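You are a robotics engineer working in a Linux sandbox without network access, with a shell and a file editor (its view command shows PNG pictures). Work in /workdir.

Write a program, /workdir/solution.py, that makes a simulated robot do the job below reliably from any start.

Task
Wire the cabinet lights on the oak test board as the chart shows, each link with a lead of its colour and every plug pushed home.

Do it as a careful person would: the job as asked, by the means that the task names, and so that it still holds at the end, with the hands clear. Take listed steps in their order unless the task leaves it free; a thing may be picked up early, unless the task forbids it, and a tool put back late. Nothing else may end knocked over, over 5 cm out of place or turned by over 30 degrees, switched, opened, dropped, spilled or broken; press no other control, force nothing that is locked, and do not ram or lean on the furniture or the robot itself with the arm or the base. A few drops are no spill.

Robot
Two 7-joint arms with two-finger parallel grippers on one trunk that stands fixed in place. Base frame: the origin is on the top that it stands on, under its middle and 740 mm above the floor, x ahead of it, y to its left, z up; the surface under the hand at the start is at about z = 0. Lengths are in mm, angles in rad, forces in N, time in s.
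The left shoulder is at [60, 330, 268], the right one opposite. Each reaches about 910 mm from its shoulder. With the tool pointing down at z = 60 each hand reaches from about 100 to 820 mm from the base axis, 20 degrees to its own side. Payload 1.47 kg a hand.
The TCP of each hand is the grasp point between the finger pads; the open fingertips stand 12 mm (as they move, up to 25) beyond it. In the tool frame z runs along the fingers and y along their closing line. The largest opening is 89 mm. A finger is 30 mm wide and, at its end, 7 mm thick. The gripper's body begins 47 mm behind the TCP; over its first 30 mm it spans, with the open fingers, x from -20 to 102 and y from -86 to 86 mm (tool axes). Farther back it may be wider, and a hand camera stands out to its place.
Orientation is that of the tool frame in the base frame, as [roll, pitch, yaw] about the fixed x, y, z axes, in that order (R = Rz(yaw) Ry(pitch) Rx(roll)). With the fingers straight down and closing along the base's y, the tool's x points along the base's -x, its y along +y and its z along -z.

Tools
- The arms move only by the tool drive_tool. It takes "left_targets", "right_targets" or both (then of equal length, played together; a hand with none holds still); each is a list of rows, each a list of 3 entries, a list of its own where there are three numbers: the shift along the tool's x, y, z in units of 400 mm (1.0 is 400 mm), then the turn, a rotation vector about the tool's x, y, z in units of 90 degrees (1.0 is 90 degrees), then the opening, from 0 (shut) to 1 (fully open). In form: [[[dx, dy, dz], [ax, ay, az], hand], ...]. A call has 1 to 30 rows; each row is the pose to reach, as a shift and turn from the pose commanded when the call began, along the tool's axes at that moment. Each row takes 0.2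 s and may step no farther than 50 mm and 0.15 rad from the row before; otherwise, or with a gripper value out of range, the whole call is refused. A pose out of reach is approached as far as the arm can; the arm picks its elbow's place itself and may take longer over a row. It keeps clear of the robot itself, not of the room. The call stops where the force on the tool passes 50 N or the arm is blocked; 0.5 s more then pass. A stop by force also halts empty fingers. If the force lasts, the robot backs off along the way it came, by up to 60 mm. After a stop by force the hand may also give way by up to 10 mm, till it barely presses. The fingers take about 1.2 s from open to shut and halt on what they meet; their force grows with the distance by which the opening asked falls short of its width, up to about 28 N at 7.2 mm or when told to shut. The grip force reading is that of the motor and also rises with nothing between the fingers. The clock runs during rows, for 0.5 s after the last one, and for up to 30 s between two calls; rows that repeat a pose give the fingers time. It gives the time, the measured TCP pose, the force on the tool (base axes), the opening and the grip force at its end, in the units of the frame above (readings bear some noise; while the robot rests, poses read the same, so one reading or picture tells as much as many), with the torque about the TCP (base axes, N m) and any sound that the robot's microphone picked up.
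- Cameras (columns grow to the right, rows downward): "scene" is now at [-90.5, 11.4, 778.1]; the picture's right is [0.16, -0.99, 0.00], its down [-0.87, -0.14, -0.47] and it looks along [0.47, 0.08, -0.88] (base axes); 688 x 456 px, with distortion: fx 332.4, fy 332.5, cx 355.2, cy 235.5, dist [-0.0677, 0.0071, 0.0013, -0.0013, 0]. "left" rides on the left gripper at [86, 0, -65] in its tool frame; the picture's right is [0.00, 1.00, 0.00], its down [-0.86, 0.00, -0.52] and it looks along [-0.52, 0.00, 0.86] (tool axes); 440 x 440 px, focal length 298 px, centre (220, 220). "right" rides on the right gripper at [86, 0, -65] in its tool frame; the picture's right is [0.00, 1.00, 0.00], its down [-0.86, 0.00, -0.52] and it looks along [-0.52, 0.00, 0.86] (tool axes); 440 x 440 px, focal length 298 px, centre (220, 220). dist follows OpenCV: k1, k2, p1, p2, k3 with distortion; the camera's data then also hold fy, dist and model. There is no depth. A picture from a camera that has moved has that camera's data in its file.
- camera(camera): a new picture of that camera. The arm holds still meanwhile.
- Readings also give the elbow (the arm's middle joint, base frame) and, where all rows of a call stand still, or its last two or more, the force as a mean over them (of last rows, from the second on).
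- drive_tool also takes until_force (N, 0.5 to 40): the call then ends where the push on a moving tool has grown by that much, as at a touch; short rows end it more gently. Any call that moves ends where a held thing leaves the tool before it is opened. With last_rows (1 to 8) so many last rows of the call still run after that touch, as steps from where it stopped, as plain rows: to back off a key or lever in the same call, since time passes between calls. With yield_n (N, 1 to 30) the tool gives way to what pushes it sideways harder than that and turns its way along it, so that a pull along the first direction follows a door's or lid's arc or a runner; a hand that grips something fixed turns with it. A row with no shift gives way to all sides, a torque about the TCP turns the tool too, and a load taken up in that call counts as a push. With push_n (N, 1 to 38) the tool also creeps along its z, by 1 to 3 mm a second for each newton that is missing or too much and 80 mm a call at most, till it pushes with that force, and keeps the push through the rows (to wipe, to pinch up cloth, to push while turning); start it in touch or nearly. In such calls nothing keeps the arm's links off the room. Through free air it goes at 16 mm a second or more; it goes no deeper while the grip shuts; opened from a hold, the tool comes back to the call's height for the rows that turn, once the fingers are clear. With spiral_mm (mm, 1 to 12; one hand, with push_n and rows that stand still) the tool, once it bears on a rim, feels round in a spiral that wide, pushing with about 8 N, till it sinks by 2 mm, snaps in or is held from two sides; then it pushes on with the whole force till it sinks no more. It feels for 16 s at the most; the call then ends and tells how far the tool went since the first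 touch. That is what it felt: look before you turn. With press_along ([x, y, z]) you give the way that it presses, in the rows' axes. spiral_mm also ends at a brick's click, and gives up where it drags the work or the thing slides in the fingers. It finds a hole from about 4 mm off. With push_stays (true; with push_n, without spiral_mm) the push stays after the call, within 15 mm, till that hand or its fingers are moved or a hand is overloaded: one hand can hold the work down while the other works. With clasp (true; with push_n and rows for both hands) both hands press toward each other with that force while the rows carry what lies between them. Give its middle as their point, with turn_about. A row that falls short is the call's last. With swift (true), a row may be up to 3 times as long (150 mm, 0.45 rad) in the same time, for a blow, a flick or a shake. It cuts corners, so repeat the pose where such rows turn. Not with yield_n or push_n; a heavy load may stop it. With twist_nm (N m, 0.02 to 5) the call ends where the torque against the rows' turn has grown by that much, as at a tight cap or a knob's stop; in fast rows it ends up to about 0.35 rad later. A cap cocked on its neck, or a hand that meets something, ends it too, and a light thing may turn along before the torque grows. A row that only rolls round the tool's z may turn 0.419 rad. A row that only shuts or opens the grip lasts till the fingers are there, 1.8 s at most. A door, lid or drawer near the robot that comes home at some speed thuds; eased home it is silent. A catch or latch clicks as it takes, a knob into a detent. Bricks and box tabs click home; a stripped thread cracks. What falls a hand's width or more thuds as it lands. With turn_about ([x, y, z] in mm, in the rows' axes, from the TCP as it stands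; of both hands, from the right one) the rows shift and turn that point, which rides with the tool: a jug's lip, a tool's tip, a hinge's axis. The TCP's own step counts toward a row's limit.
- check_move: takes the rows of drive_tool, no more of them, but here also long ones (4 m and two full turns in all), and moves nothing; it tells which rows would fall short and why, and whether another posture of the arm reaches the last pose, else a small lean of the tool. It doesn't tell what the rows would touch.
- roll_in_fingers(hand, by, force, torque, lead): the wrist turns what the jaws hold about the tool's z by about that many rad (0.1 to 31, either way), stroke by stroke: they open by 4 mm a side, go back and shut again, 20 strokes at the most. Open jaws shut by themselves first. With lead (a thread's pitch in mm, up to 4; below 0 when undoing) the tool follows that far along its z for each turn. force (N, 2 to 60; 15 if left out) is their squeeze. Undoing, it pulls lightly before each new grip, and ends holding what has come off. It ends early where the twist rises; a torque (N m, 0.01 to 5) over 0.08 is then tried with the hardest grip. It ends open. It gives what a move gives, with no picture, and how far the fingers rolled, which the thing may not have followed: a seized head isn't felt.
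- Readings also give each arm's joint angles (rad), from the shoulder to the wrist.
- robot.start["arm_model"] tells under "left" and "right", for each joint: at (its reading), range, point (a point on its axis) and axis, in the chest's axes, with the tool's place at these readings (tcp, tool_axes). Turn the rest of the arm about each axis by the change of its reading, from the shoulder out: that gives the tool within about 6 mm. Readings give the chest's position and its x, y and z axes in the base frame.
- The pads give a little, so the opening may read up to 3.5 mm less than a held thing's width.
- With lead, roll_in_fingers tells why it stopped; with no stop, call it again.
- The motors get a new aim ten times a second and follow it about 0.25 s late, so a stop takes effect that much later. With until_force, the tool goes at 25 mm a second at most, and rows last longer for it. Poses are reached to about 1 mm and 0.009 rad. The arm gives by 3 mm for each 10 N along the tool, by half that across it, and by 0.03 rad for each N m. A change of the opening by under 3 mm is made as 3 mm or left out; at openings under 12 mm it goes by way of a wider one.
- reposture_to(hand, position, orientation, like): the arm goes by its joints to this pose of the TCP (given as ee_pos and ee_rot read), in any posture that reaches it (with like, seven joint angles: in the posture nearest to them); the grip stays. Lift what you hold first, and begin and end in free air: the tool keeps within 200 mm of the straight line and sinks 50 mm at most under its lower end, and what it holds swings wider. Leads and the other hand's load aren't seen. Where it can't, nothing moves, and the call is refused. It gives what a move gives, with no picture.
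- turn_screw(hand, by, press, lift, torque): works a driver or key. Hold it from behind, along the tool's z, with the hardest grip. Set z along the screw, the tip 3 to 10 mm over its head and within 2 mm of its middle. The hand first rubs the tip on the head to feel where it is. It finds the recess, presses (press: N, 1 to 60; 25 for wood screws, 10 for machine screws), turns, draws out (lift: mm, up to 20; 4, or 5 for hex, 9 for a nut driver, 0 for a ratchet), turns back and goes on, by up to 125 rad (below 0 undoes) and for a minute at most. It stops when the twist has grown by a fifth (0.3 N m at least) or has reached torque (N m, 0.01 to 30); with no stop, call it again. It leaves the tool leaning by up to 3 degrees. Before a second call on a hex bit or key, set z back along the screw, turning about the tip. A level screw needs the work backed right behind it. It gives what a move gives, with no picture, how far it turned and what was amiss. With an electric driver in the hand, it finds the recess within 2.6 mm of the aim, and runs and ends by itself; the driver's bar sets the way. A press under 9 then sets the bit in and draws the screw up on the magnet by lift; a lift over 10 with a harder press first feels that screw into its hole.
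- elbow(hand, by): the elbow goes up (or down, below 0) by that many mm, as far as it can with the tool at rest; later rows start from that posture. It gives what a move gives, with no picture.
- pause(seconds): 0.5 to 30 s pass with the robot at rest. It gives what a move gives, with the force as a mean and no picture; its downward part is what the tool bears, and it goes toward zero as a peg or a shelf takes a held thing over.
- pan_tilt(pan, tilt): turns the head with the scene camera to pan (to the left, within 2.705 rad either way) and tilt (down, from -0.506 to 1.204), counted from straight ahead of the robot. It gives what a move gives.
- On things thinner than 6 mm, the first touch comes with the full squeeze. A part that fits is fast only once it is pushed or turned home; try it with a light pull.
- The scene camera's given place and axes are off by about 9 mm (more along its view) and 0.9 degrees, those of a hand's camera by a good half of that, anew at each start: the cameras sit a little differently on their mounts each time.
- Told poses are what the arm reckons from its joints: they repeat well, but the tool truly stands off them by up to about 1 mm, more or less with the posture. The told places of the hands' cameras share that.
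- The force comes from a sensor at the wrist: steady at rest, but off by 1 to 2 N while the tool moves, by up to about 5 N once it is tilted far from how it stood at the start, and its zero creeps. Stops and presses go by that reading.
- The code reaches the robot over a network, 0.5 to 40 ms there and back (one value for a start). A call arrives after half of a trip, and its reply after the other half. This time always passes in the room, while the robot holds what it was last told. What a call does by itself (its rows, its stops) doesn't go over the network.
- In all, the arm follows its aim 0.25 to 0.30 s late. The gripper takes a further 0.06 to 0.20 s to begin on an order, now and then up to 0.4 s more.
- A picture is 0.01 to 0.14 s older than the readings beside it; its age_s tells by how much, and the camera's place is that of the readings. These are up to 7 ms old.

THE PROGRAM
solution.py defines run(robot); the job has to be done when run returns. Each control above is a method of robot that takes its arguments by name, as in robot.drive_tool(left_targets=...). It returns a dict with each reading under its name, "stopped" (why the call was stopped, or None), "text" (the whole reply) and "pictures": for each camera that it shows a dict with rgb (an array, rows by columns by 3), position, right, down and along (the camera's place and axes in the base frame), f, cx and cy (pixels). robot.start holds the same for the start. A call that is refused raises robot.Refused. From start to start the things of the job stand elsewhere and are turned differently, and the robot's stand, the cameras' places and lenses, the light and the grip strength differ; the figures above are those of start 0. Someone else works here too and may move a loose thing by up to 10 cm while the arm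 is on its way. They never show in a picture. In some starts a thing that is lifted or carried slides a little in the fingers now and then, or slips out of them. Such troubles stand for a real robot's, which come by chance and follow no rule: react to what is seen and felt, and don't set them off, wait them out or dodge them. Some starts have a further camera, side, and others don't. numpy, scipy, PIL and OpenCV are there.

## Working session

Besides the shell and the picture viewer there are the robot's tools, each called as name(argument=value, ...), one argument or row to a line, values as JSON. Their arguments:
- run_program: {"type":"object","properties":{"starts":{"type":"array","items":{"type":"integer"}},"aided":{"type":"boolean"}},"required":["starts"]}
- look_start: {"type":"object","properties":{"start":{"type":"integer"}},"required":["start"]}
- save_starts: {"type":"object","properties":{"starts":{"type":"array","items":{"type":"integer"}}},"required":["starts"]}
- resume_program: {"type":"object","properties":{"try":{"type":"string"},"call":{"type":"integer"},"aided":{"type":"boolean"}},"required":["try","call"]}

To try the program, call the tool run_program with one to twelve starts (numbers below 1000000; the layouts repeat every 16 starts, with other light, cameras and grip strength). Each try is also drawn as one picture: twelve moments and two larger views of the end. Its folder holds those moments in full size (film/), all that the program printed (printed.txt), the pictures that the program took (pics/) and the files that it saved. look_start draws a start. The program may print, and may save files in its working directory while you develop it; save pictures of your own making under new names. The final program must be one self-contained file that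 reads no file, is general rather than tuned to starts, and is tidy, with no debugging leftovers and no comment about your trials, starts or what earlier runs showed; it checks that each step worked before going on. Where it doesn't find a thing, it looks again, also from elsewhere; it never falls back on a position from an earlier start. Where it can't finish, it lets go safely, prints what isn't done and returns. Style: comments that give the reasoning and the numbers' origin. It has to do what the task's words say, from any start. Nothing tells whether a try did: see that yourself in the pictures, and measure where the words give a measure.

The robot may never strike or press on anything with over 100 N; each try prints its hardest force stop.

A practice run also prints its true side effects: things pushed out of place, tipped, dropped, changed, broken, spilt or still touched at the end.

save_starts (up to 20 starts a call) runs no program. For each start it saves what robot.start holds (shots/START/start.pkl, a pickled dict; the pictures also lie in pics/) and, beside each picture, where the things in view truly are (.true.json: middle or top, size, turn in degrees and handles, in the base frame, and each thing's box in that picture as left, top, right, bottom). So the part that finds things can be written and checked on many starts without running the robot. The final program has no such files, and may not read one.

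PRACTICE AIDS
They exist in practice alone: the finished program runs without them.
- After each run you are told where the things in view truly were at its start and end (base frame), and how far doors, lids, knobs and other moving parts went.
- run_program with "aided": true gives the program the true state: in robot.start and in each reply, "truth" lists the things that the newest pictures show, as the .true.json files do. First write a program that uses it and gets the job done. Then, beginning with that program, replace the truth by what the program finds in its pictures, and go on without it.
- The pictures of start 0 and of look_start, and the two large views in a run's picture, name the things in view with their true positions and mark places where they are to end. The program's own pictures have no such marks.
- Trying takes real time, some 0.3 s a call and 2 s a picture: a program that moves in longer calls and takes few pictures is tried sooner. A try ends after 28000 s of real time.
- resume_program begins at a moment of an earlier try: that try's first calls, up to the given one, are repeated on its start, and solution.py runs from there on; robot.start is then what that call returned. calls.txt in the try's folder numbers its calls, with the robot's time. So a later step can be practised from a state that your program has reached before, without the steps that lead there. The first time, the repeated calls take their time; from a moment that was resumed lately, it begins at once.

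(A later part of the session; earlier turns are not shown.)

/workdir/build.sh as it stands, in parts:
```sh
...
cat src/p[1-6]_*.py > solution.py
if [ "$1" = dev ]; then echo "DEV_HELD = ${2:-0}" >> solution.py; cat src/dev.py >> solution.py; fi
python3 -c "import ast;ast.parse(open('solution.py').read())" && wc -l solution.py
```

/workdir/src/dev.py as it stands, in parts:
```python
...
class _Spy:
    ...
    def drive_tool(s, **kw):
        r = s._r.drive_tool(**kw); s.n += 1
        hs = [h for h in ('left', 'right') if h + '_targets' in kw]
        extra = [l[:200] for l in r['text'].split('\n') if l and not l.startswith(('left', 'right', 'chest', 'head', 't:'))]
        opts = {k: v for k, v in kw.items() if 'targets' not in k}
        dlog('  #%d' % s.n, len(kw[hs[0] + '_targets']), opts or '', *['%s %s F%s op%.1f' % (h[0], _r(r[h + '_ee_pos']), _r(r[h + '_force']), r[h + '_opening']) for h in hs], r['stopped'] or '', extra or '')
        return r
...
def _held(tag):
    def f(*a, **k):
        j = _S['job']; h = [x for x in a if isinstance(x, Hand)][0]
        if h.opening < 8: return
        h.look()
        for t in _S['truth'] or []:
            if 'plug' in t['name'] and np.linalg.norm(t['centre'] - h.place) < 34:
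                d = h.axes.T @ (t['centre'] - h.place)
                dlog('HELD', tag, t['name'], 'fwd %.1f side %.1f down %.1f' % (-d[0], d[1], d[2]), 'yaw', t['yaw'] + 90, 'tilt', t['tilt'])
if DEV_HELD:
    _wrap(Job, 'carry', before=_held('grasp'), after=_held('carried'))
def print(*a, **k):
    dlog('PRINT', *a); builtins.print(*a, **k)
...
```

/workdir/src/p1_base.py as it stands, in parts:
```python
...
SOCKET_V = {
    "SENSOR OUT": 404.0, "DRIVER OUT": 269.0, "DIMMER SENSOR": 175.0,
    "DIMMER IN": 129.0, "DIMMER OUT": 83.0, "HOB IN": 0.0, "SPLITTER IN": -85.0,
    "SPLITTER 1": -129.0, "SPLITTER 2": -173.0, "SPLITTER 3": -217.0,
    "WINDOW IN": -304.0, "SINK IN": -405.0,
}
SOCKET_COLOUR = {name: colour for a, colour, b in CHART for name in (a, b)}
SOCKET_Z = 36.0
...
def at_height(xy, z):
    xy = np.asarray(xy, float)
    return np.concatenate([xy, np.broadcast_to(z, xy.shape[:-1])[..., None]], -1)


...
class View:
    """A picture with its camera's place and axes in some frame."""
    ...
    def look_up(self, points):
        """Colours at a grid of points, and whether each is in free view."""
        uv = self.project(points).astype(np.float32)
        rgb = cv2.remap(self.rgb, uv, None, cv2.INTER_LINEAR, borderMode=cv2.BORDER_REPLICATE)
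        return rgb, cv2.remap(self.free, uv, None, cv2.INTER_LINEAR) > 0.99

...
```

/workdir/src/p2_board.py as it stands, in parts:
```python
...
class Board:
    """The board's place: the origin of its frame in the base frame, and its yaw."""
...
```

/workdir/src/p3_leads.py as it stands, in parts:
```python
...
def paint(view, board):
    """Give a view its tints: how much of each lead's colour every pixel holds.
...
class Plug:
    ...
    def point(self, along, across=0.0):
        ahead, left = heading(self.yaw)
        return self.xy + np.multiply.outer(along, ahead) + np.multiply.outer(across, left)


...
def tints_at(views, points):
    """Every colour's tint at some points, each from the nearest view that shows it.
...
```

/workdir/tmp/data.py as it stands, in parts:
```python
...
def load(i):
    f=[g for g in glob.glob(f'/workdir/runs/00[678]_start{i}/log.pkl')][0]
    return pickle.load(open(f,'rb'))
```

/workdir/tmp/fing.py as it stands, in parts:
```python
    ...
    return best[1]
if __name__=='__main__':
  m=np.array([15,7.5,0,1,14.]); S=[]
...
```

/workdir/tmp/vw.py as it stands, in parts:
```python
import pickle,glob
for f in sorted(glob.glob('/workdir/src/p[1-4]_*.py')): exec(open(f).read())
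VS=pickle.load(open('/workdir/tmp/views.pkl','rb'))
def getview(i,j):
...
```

run_program(
  starts=[0,6],
  aided=true,
)

```text
start 0: the program ran to its end; ended at 376 s after 225 calls; force stops 0; side effects: none; picture: runs/009_start0/film.png
truly, at the start (base frame, mm): yellow lead middle [256.0, 277.0, 4.0]; yellow plug middle [353.0, 353.0, 7.0], turned -65.0 degrees; yellow plug middle [377.0, 299.0, 7.0], turned -70.0 degrees; red lead middle [321.0, 256.0, 3.0]; red plug middle [443.0, 240.0, 7.0], turned -109.0 degrees; red plug middle [418.0, 185.0, 7.0], turned -109.0 degrees; red lead middle [279.0, 109.0, 3.0]; red plug middle [401.0, 125.0, 7.0], turned -96.0 degrees; red plug middle [392.0, 65.0, 7.0], turned -94.0 degrees; black lead middle [314.0, 37.0, 4.0]; black plug middle [430.0, -5.0, 7.0], turned -123.0 degrees; black plug middle [396.0, -55.0, 7.0], turned -126.0 degrees; black lead middle [333.0, -206.0, 3.0]; black plug middle [432.0, -133.0, 7.0], turned -68.0 degrees; black plug middle [455.0, -189.0, 7.0], turned -68.0 degrees; black lead middle [262.0, -313.0, 3.0]
truly, at the end (base frame, mm): yellow lead middle [373.0, 327.0, 20.0]; yellow plug middle [478.0, 440.0, 36.0], turned -90.0 degrees; yellow plug middle [478.0, 211.0, 36.0], turned -90.0 degrees; red lead middle [363.0, 232.0, 19.0]; red plug middle [476.0, 305.0, 36.0], turned -89.0 degrees; red plug middle [476.0, 165.0, 37.0], turned -90.0 degrees; red lead middle [365.0, 36.0, 19.0]; red plug middle [475.0, 119.0, 36.0], turned -90.0 degrees; red plug middle [475.0, -49.0, 37.0], turned -91.0 degrees; black lead middle [343.0, -46.0, 12.0]; black plug middle [420.0, 74.0, 6.0], turned -50.0 degrees; black plug middle [478.0, -93.0, 36.0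], turned -90.0 degrees; black lead middle [369.0, -220.0, 18.0]; black plug middle [478.0, -268.0, 36.0], turned -90.0 degrees; black plug middle [478.0, -181.0, 36.0], turned -90.0 degrees; black lead middle [374.0, -254.0, 21.0]
plugged 12 surveys 17 t 376 real 766

start 6: the program ran to its end; ended at 306 s after 181 calls; force stops 0; side effects: none; picture: runs/009_start6/film.png
truly, at the start (base frame, mm): yellow lead middle [206.0, 241.0, 3.0]; yellow plug middle [317.0, 296.0, 7.0], turned -78.0 degrees; yellow plug middle [330.0, 237.0, 7.0], turned -78.0 degrees; red lead middle [314.0, 168.0, 3.0]; red plug middle [428.0, 210.0, 7.0], turned -84.0 degrees; red plug middle [434.0, 151.0, 7.0], turned -84.0 degrees; red lead middle [326.0, 6.0, 3.0]; red plug middle [443.0, 41.0, 7.0], turned -87.0 degrees; red plug middle [445.0, -19.0, 7.0], turned -87.0 degrees; black lead middle [333.0, -74.0, 3.0]; black plug middle [456.0, -56.0, 7.0], turned -96.0 degrees; black plug middle [449.0, -116.0, 7.0], turned -96.0 degrees; black lead middle [281.0, -170.0, 3.0]; black plug middle [405.0, -170.0, 7.0], turned -105.0 degrees; black plug middle [390.0, -228.0, 7.0], turned -105.0 degrees; black lead middle [280.0, -286.0, 3.0]
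truly, at the end (base frame, mm): yellow lead middle [374.0, 277.0, 19.0]; yellow plug middle [478.0, 390.0, 36.0], turned -90.0 degrees; yellow plug middle [478.0, 161.0, 36.0], turned -90.0 degrees; red lead middle [363.0, 183.0, 18.0]; red plug middle [476.0, 255.0, 36.0], turned -89.0 degrees; red plug middle [476.0, 115.0, 36.0], turned -90.0 degrees; red lead middle [365.0, -13.0, 20.0]; red plug middle [476.0, 69.0, 36.0], turned -90.0 degrees; red plug middle [476.0, -99.0, 37.0], turned -90.0 degrees; black lead middle [362.0, -82.0, 18.0]; black plug middle [478.0, -15.0, 36.0], turned -90.0 degrees; black plug middle [478.0, -143.0, 36.0], turned -90.0 degrees; black lead middle [374.0, -302.0, 21.0]; black plug middle [478.0, -187.0, 36.0], turned -90.0 degrees; black plug middle [478.0, -420.0, 36.0], turned -90.0 degrees; black lead middle [370.0, -274.0, 17.0]
plugged 12 surveys 13 t 306 real 619
```

```bash
cd /workdir && grep -v '^\[ *[0-9]*\]   ' runs/009_start0/dev.txt | cut -c1-230; sed -n '/MOVE/,$p' runs/009_start0/dev.txt | head -22 | cut -c1-420
```

```text
[    7] CAL left 0.92 [-1.215, -3.349, 8.5, 0.004, -0.012, -0.001, -0.093]
[    7] CAL right 0.93 [-2.487, 1.347, 4.086, 0.006, -0.001, -0.001, 0.214]
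[   16] BOARD True [490.3, 36.8] [([487.8, 36.4], -0.11), ([487.0, 35.4], -0.07)]
[   19] SURVEY 0 y0(374,299,20|1.14) y1(349,352,26|1.07) r2(390,66,-3|1.19) r3(399,125,-6|1.13) r4(417,185,-18|1.12) r5(442,240,-18|1.10) b6(427,-2,-33|1.26) b7(379,-332,5|1.09) b8(428,-136,20|1.02) b9(374,-272,4|1.01) b10(392,-57
[   19] MOVE y1 -> SENSOR OUT call 25
[   22] CLOSE [351.3, 352.9] 25.4 1.27 crowd [0, 0, 0]
[   22] TAKE left [345.0, 349.9] 25.4 along -7.0
[   28] TOOK height 0.2 opening 12.8
[   42] SURVEY 1 y0(378,299,-33|1.19) r2(391,65,-3|1.17) r3(400,125,-4|1.15) r4(418,185,-18|1.13) r5(442,240,-18|1.12) b6(427,-2,-34|1.28) b7(379,-332,5|1.14) b8(429,-135,20|1.00) b9(374,-272,5|1.03) b10(392,-57,-36|1.01) b11(452,
[   42] MOVE r3 -> DIMMER OUT call 38
[   45] CLOSE [401.5, 125.0] -6.0 1.26 crowd [0, 0, 0]
[   45] TAKE left [394.5, 125.7] -6.0 along -7.0
[   50] TOOK height 0.0 opening 12.8
[   64] SURVEY 2 y0(378,299,-33|1.18) r2(392,62,1|1.18) r4(418,185,-18|1.14) r5(442,240,-19|1.12) b6(427,-4,-33|1.28) b7(379,-332,5|1.12) b8(428,-136,19|0.98) b9(374,-272,5|1.01) b10(391,-57,-36|0.98) b11(452,-191,19|1.00)
[   64] MOVE r4 -> DIMMER IN call 51
[   67] CLOSE [418.4, 185.4] -18.2 1.31 crowd [0, 0, 0]
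[   67] TAKE left [411.7, 187.6] -18.2 along -7.0
[   73] TOOK height 0.3 opening 12.8
[   88] SURVEY 3 y0(378,299,-33|1.17) r2(393,62,3|1.18) r5(443,242,-15|1.12) b6(427,-3,-33|1.29) b7(379,-332,5|1.13) b8(429,-136,20|1.00) b9(374,-272,5|1.03) b10(392,-58,-37|1.00) b11(452,-191,19|0.98)
[   88] MOVE b7 -> SINK IN call 64
[   92] CLOSE [381.3, -332.5] 6.3 1.27 crowd [0, 0, 0]
[   92] TAKE right [374.3, -333.3] 6.3 along -7.0
[   97] TOOK height 0.4 opening 12.8
[  111] SURVEY 4 y0(378,299,-33|1.17) r2(392,61,3|1.19) r5(443,242,-15|1.10) b6(427,-3,-33|1.28) b8(429,-136,20|0.99) b9(375,-269,15|1.01) b10(391,-57,-37|0.98) b11(452,-191,19|0.97)
[  111] MOVE b10 -> SPLITTER 1 call 77
[  116] CLOSE [392.1, -54.6] -36.3 1.31 crowd [0, 0, 0]
[  116] TAKE right [386.5, -50.5] -36.3 along -7.0
[  121] TOOK height 0.3 opening 12.8
[  135] SURVEY 5 y0(378,299,-33|1.17) r2(391,36,-3|1.20) r5(443,242,-15|1.11) b6(430,-2,-33|1.27) b8(428,-136,20|1.02) b9(374,-269,15|1.00) b11(452,-191,21|0.93)
[  135] MOVE y0 -> DIMMER SENSOR call 90
[  140] CLOSE [379.5, 298.7] -33.7 1.33 crowd [0, 0, 0]
[  140] TAKE left [373.7, 302.6] -33.7 along -7.0
[  145] TOOK height 0.3 opening 12.8
[  159] SURVEY 6 r2(391,35,-3|1.19) r5(443,242,-15|1.14) b6(429,-2,-34|1.27) b8(428,-136,20|1.04) b9(374,-269,15|0.96) b11(451,-191,20|0.95)
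[  159] MOVE r5 -> DRIVER OUT call 103
[  163] CLOSE [444.7, 242.0] -15.9 1.30 crowd [999, 0, 0]
[  163] TAKE left [435.1, 244.7] -15.9 along -10.0
[  169] TOOK height 0.3 opening 12.5
[  183] SURVEY 7 r2(391,35,-3|1.19) b6(430,-2,-34|1.28) b8(428,-136,20|1.02) b9(374,-270,15|0.98) b11(452,-191,21|0.96)
[  183] MOVE b11 -> SPLITTER 3 call 116
[  187] CLOSE [454.1, -191.2] 20.4 1.24 crowd [0, 0, 0]
[  187] TAKE right [447.5, -193.6] 20.4 along -7.0
[  192] TOOK height 0.4 opening 12.8
[  206] SURVEY 8 r2(391,35,-3|1.21) b6(429,-2,-34|1.30) b8(428,-132,10|1.01) b9(375,-269,15|1.01)
[  206] MOVE r2 -> SPLITTER IN call 129
[  211] CLOSE [391.9, 35.0] -2.3 1.20 crowd [128, 122, 110]
[  211] PULL CLEAR
[  211] TAKE right [360.0, 35.8] -3.5 along -32.0
[  216] TOOK height 0.4 opening 6.7
[  223] SURVEY 9 r2(373,67,22|1.19) b6(424,50,-6|1.32) b8(428,-132,10|1.06) b9(374,-269,15|1.02)
[  223] MOVE b6 -> HOB IN call 140
[  228] CLOSE [426.3, 49.6] -4.3 1.30 crowd [0, 0, 0]
[  228] TAKE left [419.3, 50.1] -4.3 along -7.0
[  234] TOOK height 0.5 opening 12.8
[  247] SURVEY 10 r2(434,39,16|1.22) b8(428,-132,12|1.06) b9(374,-269,15|1.00)
[  247] MOVE r2 -> SPLITTER IN call 153
[  252] CLOSE [436.2, 49.9] 13.9 1.15 crowd [999, 999, 200]
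[  252] PULL CLEAR
[  252] TAKE right [317.3, 51.0] -24.7 along -124.0
[  258] TOOK height 0.5 opening 3.2
[  265] SURVEY 11 r2(422,44,13|1.21) b8(428,-132,10|1.02) b9(375,-269,15|1.01)
[  265] MOVE r2 -> SPLITTER IN call 164
[  270] CLOSE [424.2, 45.3] 7.3 1.07 crowd [99, 86, 72]
[  270] PULL CLEAR
[  270] TAKE right [365.0, 36.6] 0.8 along -60.0
[  280] TOOK height 0.3 opening 4.8
[  287] SURVEY 12 r2(408,61,10|1.22) b8(428,-132,11|1.06) b9(374,-269,15|0.99)
[  287] MOVE r2 -> SPLITTER IN call 175
[  292] CLOSE [411.1, 64.2] 12.1 1.28 crowd [274, 238, 202]
[  292] PULL CLEAR
[  292] TAKE left [372.0, 55.9] 5.6 along -40.0
[  297] TOOK height 0.6 opening 6.1
[  304] SURVEY 13 r2(406,22,-23|1.14) b8(428,-132,10|1.03) b9(375,-269,15|1.02)
[  304] MOVE r2 -> SPLITTER IN call 186
[  308] CLOSE [405.9, 21.0] -23.1 1.25 crowd [0, 0, 0]
[  308] TAKE right [399.5, 23.7] -23.1 along -7.0
[  314] TOOK height 0.3 opening 12.0
[  331] SURVEY 14 b8(429,-132,9|1.00) b9(375,-269,15|1.01)
[  331] MOVE b8 -> WINDOW IN call 199
[  334] CLOSE [430.1, -131.9] 9.8 1.28 crowd [0, 0, 0]
[  334] TAKE right [423.2, -133.1] 9.8 along -7.0
[  340] TOOK height 0.4 opening 12.8
[  353] SURVEY 15 b9(375,-269,15|0.89)
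[  353] MOVE b9 -> SPLITTER 2 call 212
[  357] CLOSE [376.8, -270.2] 15.9 1.27 crowd [0, 0, 0]
[  357] TAKE right [370.1, -272.1] 15.9 along -7.0
[  362] TOOK height 0.3 opening 12.0
[  376] SURVEY 16 
[   19] MOVE y1 -> SENSOR OUT call 25
[   19]   #26 7  l [343.1, 349.5, 115.1] F[0.0, 0.1, -0.1] op22.7 r [374.9, -202.6, 319.8] F[-0.2, 0.0, 0.2] op88.8  
[   22]   view 10 left
[   22] CLOSE [351.3, 352.9] 25.4 1.27 crowd [0, 0, 0]
[   22] TAKE left [345.0, 349.9] 25.4 along -7.0
[   22]   #28 3  l [345.7, 350.5, 46.2] F[-0.1, 0.0, -0.2] op22.7  
[   24]   #29 13 {'until_force': 3.0} l [345.5, 350.0, 25.2] F[0.1, 0.1, 0.7] op22.7 stopped in row 11 (left hand): the force on the tool changed by as much as was asked; the commanded pose now lies on the row's line, as far along as the tool got ["stopped in row 11 (left hand): the force on the tool changed by as much as was asked; the commanded pose now lies on the row's line, as far along as the tool got"]
[   26]   #30 1  l [345.5, 350.0, 25.2] F[-0.1, -0.1, 0.2] op12.8  
[   28] TOOK height 0.2 opening 12.8
[   28]   #31 12  l [445.3, 439.8, 53.5] F[-0.1, -0.1, -0.1] op12.8  
[   31]   #32 20 {'until_force': 3.0} l [457.7, 440.4, 54.2] F[-0.3, 0.1, 0.4] op12.8 stopped in row 13 (left hand): the force on the tool changed by as much as was asked; the commanded pose now lies on the row's line, as far along as the tool got ["stopped in row 13 (left hand): the force on the tool changed by as much as was asked; the commanded pose now lies on the row's line, as far along as the tool got"]
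[   34]   #33 10 {'push_n': 25.0, 'press_along': [-1, 0, 0], 'spiral_mm': 5.0} l [471.6, 440.4, 55.6] F[-2.3, -0.2, 0.5] op12.8 stopped in row 10 (left hand): it sank and bears again, or is held from two sides; the commanded pose is now the measured one ['the left tool went since the first touch: [13.8, 0.1, 1.4]', 'heard: snap', 'stopped in row 10 (left hand): it sank and bears again, or is held from two sides; the 
[   37]   #34 1  l [471.6, 440.5, 55.5] F[-0.1, 0.1, -0.1] op22.4  
[   38]   #35 3  l [472.0, 440.3, 115.6] F[-0.1, 0.0, 0.2] op22.4  
[   40]   #36 8  l [375.5, 246.4, 319.3] F[0.1, 0.0, -0.1] op88.3 r [375.1, -203.9, 319.9] F[-0.2, -0.2, 0.1] op88.8  
[   42]   view 11 left
[   42]   view 12 right
[   42] SURVEY 1 y0(378,299,-33|1.19) r2(391,65,-3|1.17) r3(400,125,-4|1.15) r4(418,185,-18|1.13) r5(442,240,-18|1.12) b6(427,-2,-34|1.28) b7(379,-332,5|1.14) b8(429,-135,20|1.00) b9(374,-272,5|1.03) b10(392,-57,-36|1.01) b11(452,-191,19|0.98)
[   42] MOVE r3 -> DIMMER OUT call 38
[   42]   #39 7  l [392.1, 125.7, 116.0] F[0.1, -0.1, 0.1] op22.7 r [375.0, -203.9, 320.0] F[-0.2, -0.1, 0.0] op88.8  
[   45]   view 13 left
[   45] CLOSE [401.5, 125.0] -6.0 1.26 crowd [0, 0, 0]
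```

View /workdir/runs/009_start0/film.png

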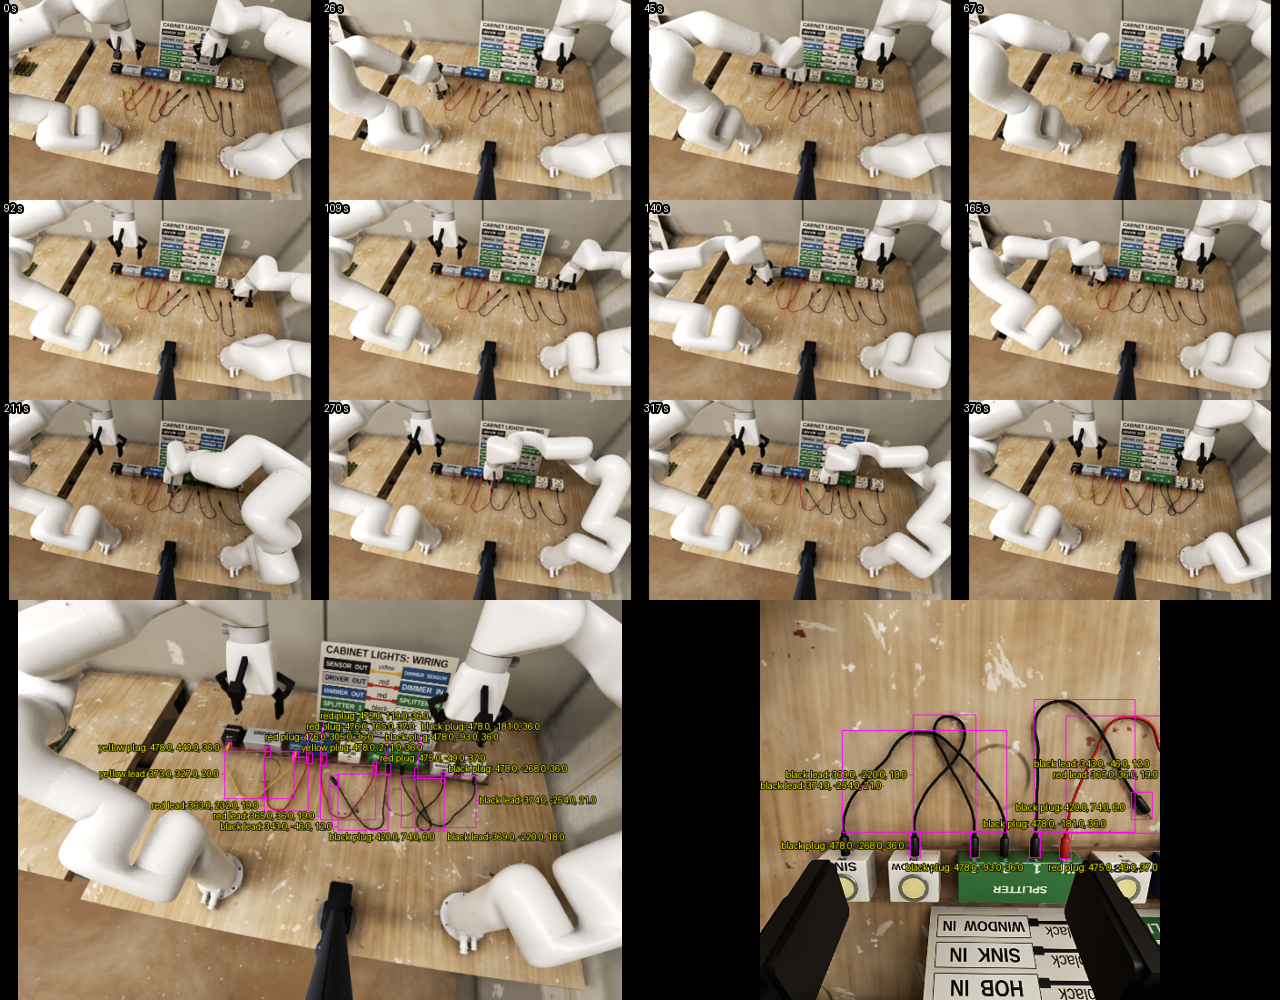

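```bash
cd /workdir && python3 - <<'E'
s=open('src/dev.py').read()
s=s.replace("'tilt', t['tilt'])\n","'tilt', t['tilt'])\n    return f\n")
s=s.replace("""extra = [l[:200] for l in r['text'].split('\\n') if l and not l.startswith(('left', 'right', 'chest', 'head', 't:'))]""","""extra = [l[:200] for l in r['text'].split('\\n') if l and not l.startswith(('left', 'right', 'chest', 'head', 't:', 'stopped'))]""")
s=s.replace("r['stopped'] or '', extra or '')","(r['stopped'] or '').split('; the commanded')[0].replace('the force on the tool changed by as much as was asked', 'touch'), extra or '')")
open('src/dev.py','w').write(s)
E
cat > tmp/rv.py <<'E'
import pickle,glob,sys
for f in sorted(glob.glob('/workdir/src/p[1-4]_*.py')): exec(open(f).read())
def save(n,im): cv2.imwrite('/workdir/tmp/'+n+'.png',np.clip(im,0,255).astype(np.uint8)[...,::-1] if im.ndim==3 else np.clip(im,0,255).astype(np.uint8))
def loadrun(r): return pickle.load(open(glob.glob('/workdir/runs/'+r+'/dev.pkl')[0],'rb'))
def mkview(d):
    v=View(d['rgb'],d['place'],d['axes'],d['lens']); v.free=d['free'].astype(np.float32); v.d=d; return v
def ortho(D,k,y0=None,y1=None,step=1.3,draw=True):
    S=D['states'][k]; b=Board(*S['board']); V=[mkview(D['views'][j]) for j in S['views']]
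    if y0 is None: y0,y1=b.origin[1]+480,b.origin[1]-480
    x0=b.origin[0]+40
    X,Y=np.meshgrid(np.arange(x0,x0-360,-step),np.arange(y0,y1,-step),indexing='ij'); P=at_height(np.stack([X,Y],-1),4.)
    im=np.zeros(P.shape,np.float32); near=np.full(X.shape,np.inf)
    for v in V:
        a,f=v.look_up(P); d=np.linalg.norm(P-v.place,axis=-1); m=f&(d<near); im[m]=a[m]; near[m]=d[m]
    px=lambda q:np.c_[(y0-q[:,1])/step,(x0-q[:,0])/step].round().astype(np.int32)
    if draw:
        for i,e in enumerate(S['ends']):
            if e['other']>i: cv2.polylines(im,[px(e['cord'])],False,[(0,255,255),(255,0,255),(255,255,255)][i%3],1)
            if not e['socket']: cv2.putText(im,str(i),tuple(map(int,px(e['xy'][None])[0]+[7,0])),0,0.45,(0,0,255),1)
    cv2.putText(im,'%d t%d'%(k,S['t']),(5,im.shape[0]-8),0,0.6,(0,0,255),2)
    return im
def grid(T,n):
    T=list(T)
    while len(T)%n: T.append(0*T[0])
    return np.vstack([np.hstack(T[k:k+n]) for k in range(0,len(T),n)])
if __name__=='__main__':
    D=loadrun(sys.argv[1]); ks=eval(sys.argv[2]); yy=eval(sys.argv[3]) if len(sys.argv)>3 else (None,None)
    T=[ortho(D,k,*yy,draw=len(sys.argv)<5) for k in ks]
    save('a',grid(T,max(1,min(len(T),1600//T[0].shape[1]))))
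E
grep -n 'pop\|thud\|click' runs/009_start*/dev.txt | cut -c1-250; awk -F'[][]' '$2>=265 && $2<=331' runs/009_start0/dev.txt | grep '#' | grep -v ' r \[.* l \[' | cut -c1-120; python3 tmp/rv.py 009_start0 'range(7,15)' '(230,-250)' nodraw
```

```text
runs/009_start0/dev.txt:230:[  280]   #170 7  r [336.4, 72.1, 27.5] F[-0.1, 0.0, -0.5] op4.8  ['heard: pop']
[  265]   #165 9  l [375.6, 343.2, 319.9] F[0.4, 0.2, 0.3] op88.8 r [415.7, 43.7, 114.7] F[-0.2, -0.1, 0.0] op23.2  
[  270]   #167 5  r [366.0, 36.5, 45.9] F[-0.1, -0.1, 0.0] op16.3  
[  272]   #168 13 {'until_force': 3.0} r [364.9, 36.9, 25.3] F[-0.2, -0.1, 0.2] op16.3 stopped in row 11 (right hand): t
[  274]   #169 1  r [364.8, 36.9, 25.2] F[-0.4, 0.1, -0.3] op4.8  
[  280]   #170 7  r [336.4, 72.1, 27.5] F[-0.1, 0.0, -0.5] op4.8  ['heard: pop']
[  282]   #171 1  r [336.7, 71.6, 27.2] F[0.1, -0.1, -0.2] op15.7  
[  283]   #172 4  r [335.9, 71.3, 114.9] F[-0.2, -0.1, -0.3] op15.7  
[  285]   #173 9  l [375.3, 246.1, 319.7] F[0.3, 0.2, 0.0] op88.8 r [375.3, -203.6, 320.8] F[-0.3, -0.1, 0.0] op88.8  
[  287]   #176 8  l [402.5, 60.6, 115.2] F[0.1, 0.0, 0.3] op22.7 r [375.4, -348.6, 320.7] F[-0.2, 0.0, 0.0] op88.8  
[  292]   #178 4  l [371.6, 56.2, 45.5] F[0.2, 0.3, 0.5] op16.0  
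[  293]   #179 13 {'until_force': 3.0} l [372.1, 55.3, 25.6] F[0.2, 0.0, 0.5] op16.0 stopped in row 11 (left hand): the 
[  296]   #180 1  l [373.1, 55.5, 25.4] F[0.3, 0.1, 0.2] op6.1  
[  297]   #181 7  l [341.6, 87.9, 27.6] F[0.5, -0.1, 0.0] op6.1  
[  299]   #182 1  l [341.6, 88.0, 27.5] F[0.4, 0.1, 0.2] op16.0  
[  300]   #183 4  l [341.7, 87.7, 115.0] F[0.2, 0.3, 0.1] op16.0  
[  302]   #184 7  l [375.0, 246.7, 319.8] F[0.5, 0.1, -0.1] op88.8 r [374.8, -204.0, 320.0] F[-0.1, 0.0, -0.1] op88.8  
[  304]   #187 8  l [375.1, 325.6, 319.7] F[0.4, 0.2, -0.1] op88.8 r [400.9, 25.5, 115.2] F[0.3, 0.0, -0.2] op22.4  
[  308]   #189 3  r [399.1, 22.9, 45.4] F[-0.1, -0.1, -0.3] op22.4  
[  310]   #190 13 {'until_force': 3.0} r [400.1, 24.0, 25.3] F[-0.2, 0.0, 0.2] op22.4 stopped in row 13 (right hand): th
[  313]   #191 1  r [400.1, 23.9, 25.3] F[-0.1, -0.1, -0.1] op12.0  
[  314]   #192 12  r [447.1, -49.3, 54.8] F[-0.1, -0.2, -0.5] op12.0  
[  317]   #193 17 {'until_force': 3.0} r [459.8, -49.2, 54.8] F[-0.6, 0.6, 0.0] op12.0 stopped in row 13 (right hand): t
[  320]   #194 10 {'push_n': 25.0, 'press_along': [-1, 0, 0], 'spiral_mm': 5.0} r [470.2, -49.0, 57.6] F[-1.2, 0.6, 0.4]
[  326]   #195 1  r [470.2, -49.1, 57.6] F[0.1, 0.1, -0.1] op22.7  
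[  328]   #196 3  r [470.0, -49.3, 114.9] F[-0.1, 0.0, -0.2] op22.7  
[  329]   #197 8  l [375.2, 246.3, 319.9] F[0.4, 0.4, 0.1] op88.8 r [375.1, -203.4, 320.6] F[-0.3, 0.1, -0.3] op88.8  
[  331]   #200 6  l [375.2, 246.5, 319.9] F[0.4, 0.2, 0.2] op88.8 r [421.3, -134.3, 114.6] F[0.1, 0.1, -0.1] op22.7  
```

View /workdir/tmp/a.png

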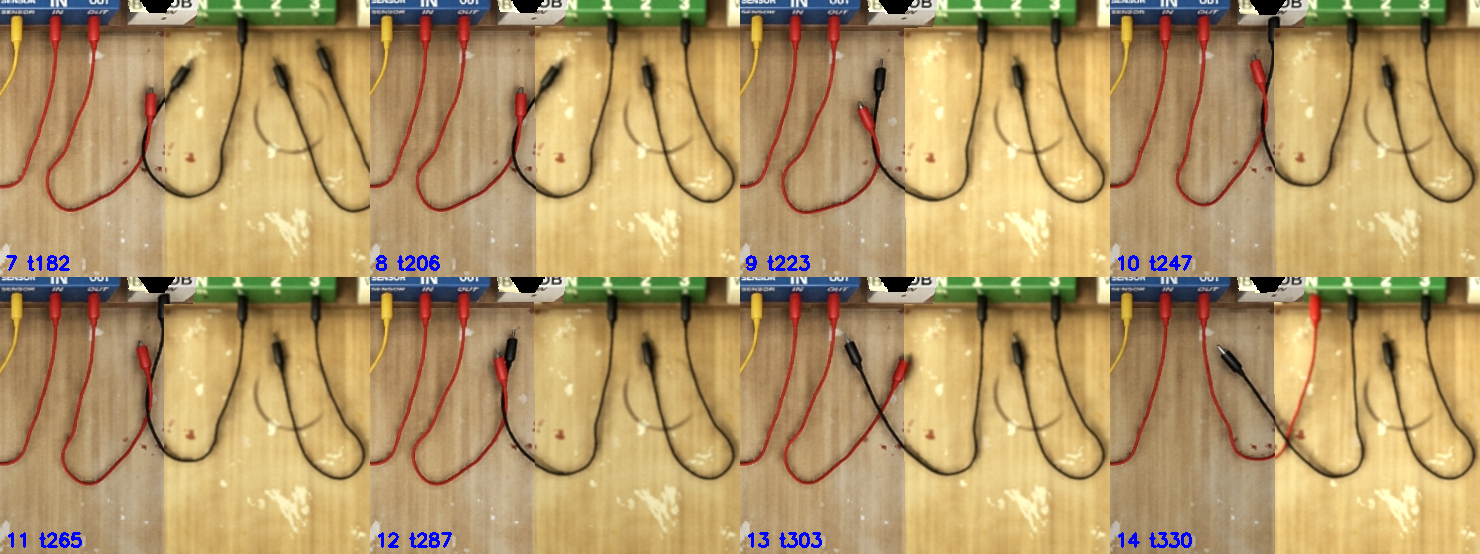

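```bash
cd /workdir && cat > tmp/t8.py <<'E'
exec(open('/workdir/tmp/rv.py').read().split("if __name__")[0])
def filled(views,board,name):
    u,v=np.meshgrid(np.arange(-27.,-11,3),(-3.,0,3))
    best=[]
    for dv in (-2,0,2):
        t=tints_at(views,at_height(board.point(u,SOCKET_V[name]+v+dv),SOCKET_Z))
        best.append(t[SOCKET_COLOUR[name]].mean())
    return max(best),t['unseen'].mean()
for r in sys.argv[1:]:
  for d in sorted(glob.glob('/workdir/runs/'+r)):
    D=loadrun(d.split('/')[-1]); on=[];off=[];un=0
    for k,S in enumerate(D['states']):
        b=Board(*S['board']); V=[paint(mkview(D['views'][j]),b) for j in S['views']]
        pl=[e['socket'] for e in S['ends']]
        for n in SOCKET_V:
            f,u=filled(V,b,n); un=max(un,u); (on if n in pl else off).append((round(f,2),k,n))
    print(d[-12:],'on',sorted(on)[:7],'off',sorted(off)[-3:],un)
E
python3 tmp/t8.py '009*'; python3 tmp/rv.py 009_start6 'range(1,13,1)' '(440,-470)'
```

```text
s/009_start0 on [(np.float64(0.0), 12, 'HOB IN'), (np.float64(0.02), 13, 'HOB IN'), (np.float64(0.04), 15, 'HOB IN'), (np.float64(0.04), 16, 'HOB IN'), (np.float64(0.05), 14, 'HOB IN'), (np.float64(0.97), 10, 'SPLITTER 1'), (np.float64(0.97), 10, 'SPLITTER 3')] off [(np.float64(0.07), 1, 'SPLITTER 3'), (np.float64(0.07), 7, 'SPLITTER 3'), (np.float64(0.09), 5, 'SPLITTER 3')] 0
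s/009_start6 on [(np.float64(0.98), 7, 'DRIVER OUT'), (np.float64(0.98), 8, 'DRIVER OUT'), (np.float64(0.98), 9, 'DRIVER OUT'), (np.float64(0.98), 9, 'SPLITTER IN'), (np.float64(0.98), 10, 'DRIVER OUT'), (np.float64(0.98), 10, 'SPLITTER IN'), (np.float64(0.98), 11, 'SPLITTER IN')] off [(np.float64(0.09), 0, 'SINK IN'), (np.float64(0.09), 4, 'SINK IN'), (np.float64(0.09), 11, 'SINK IN')] 0
```

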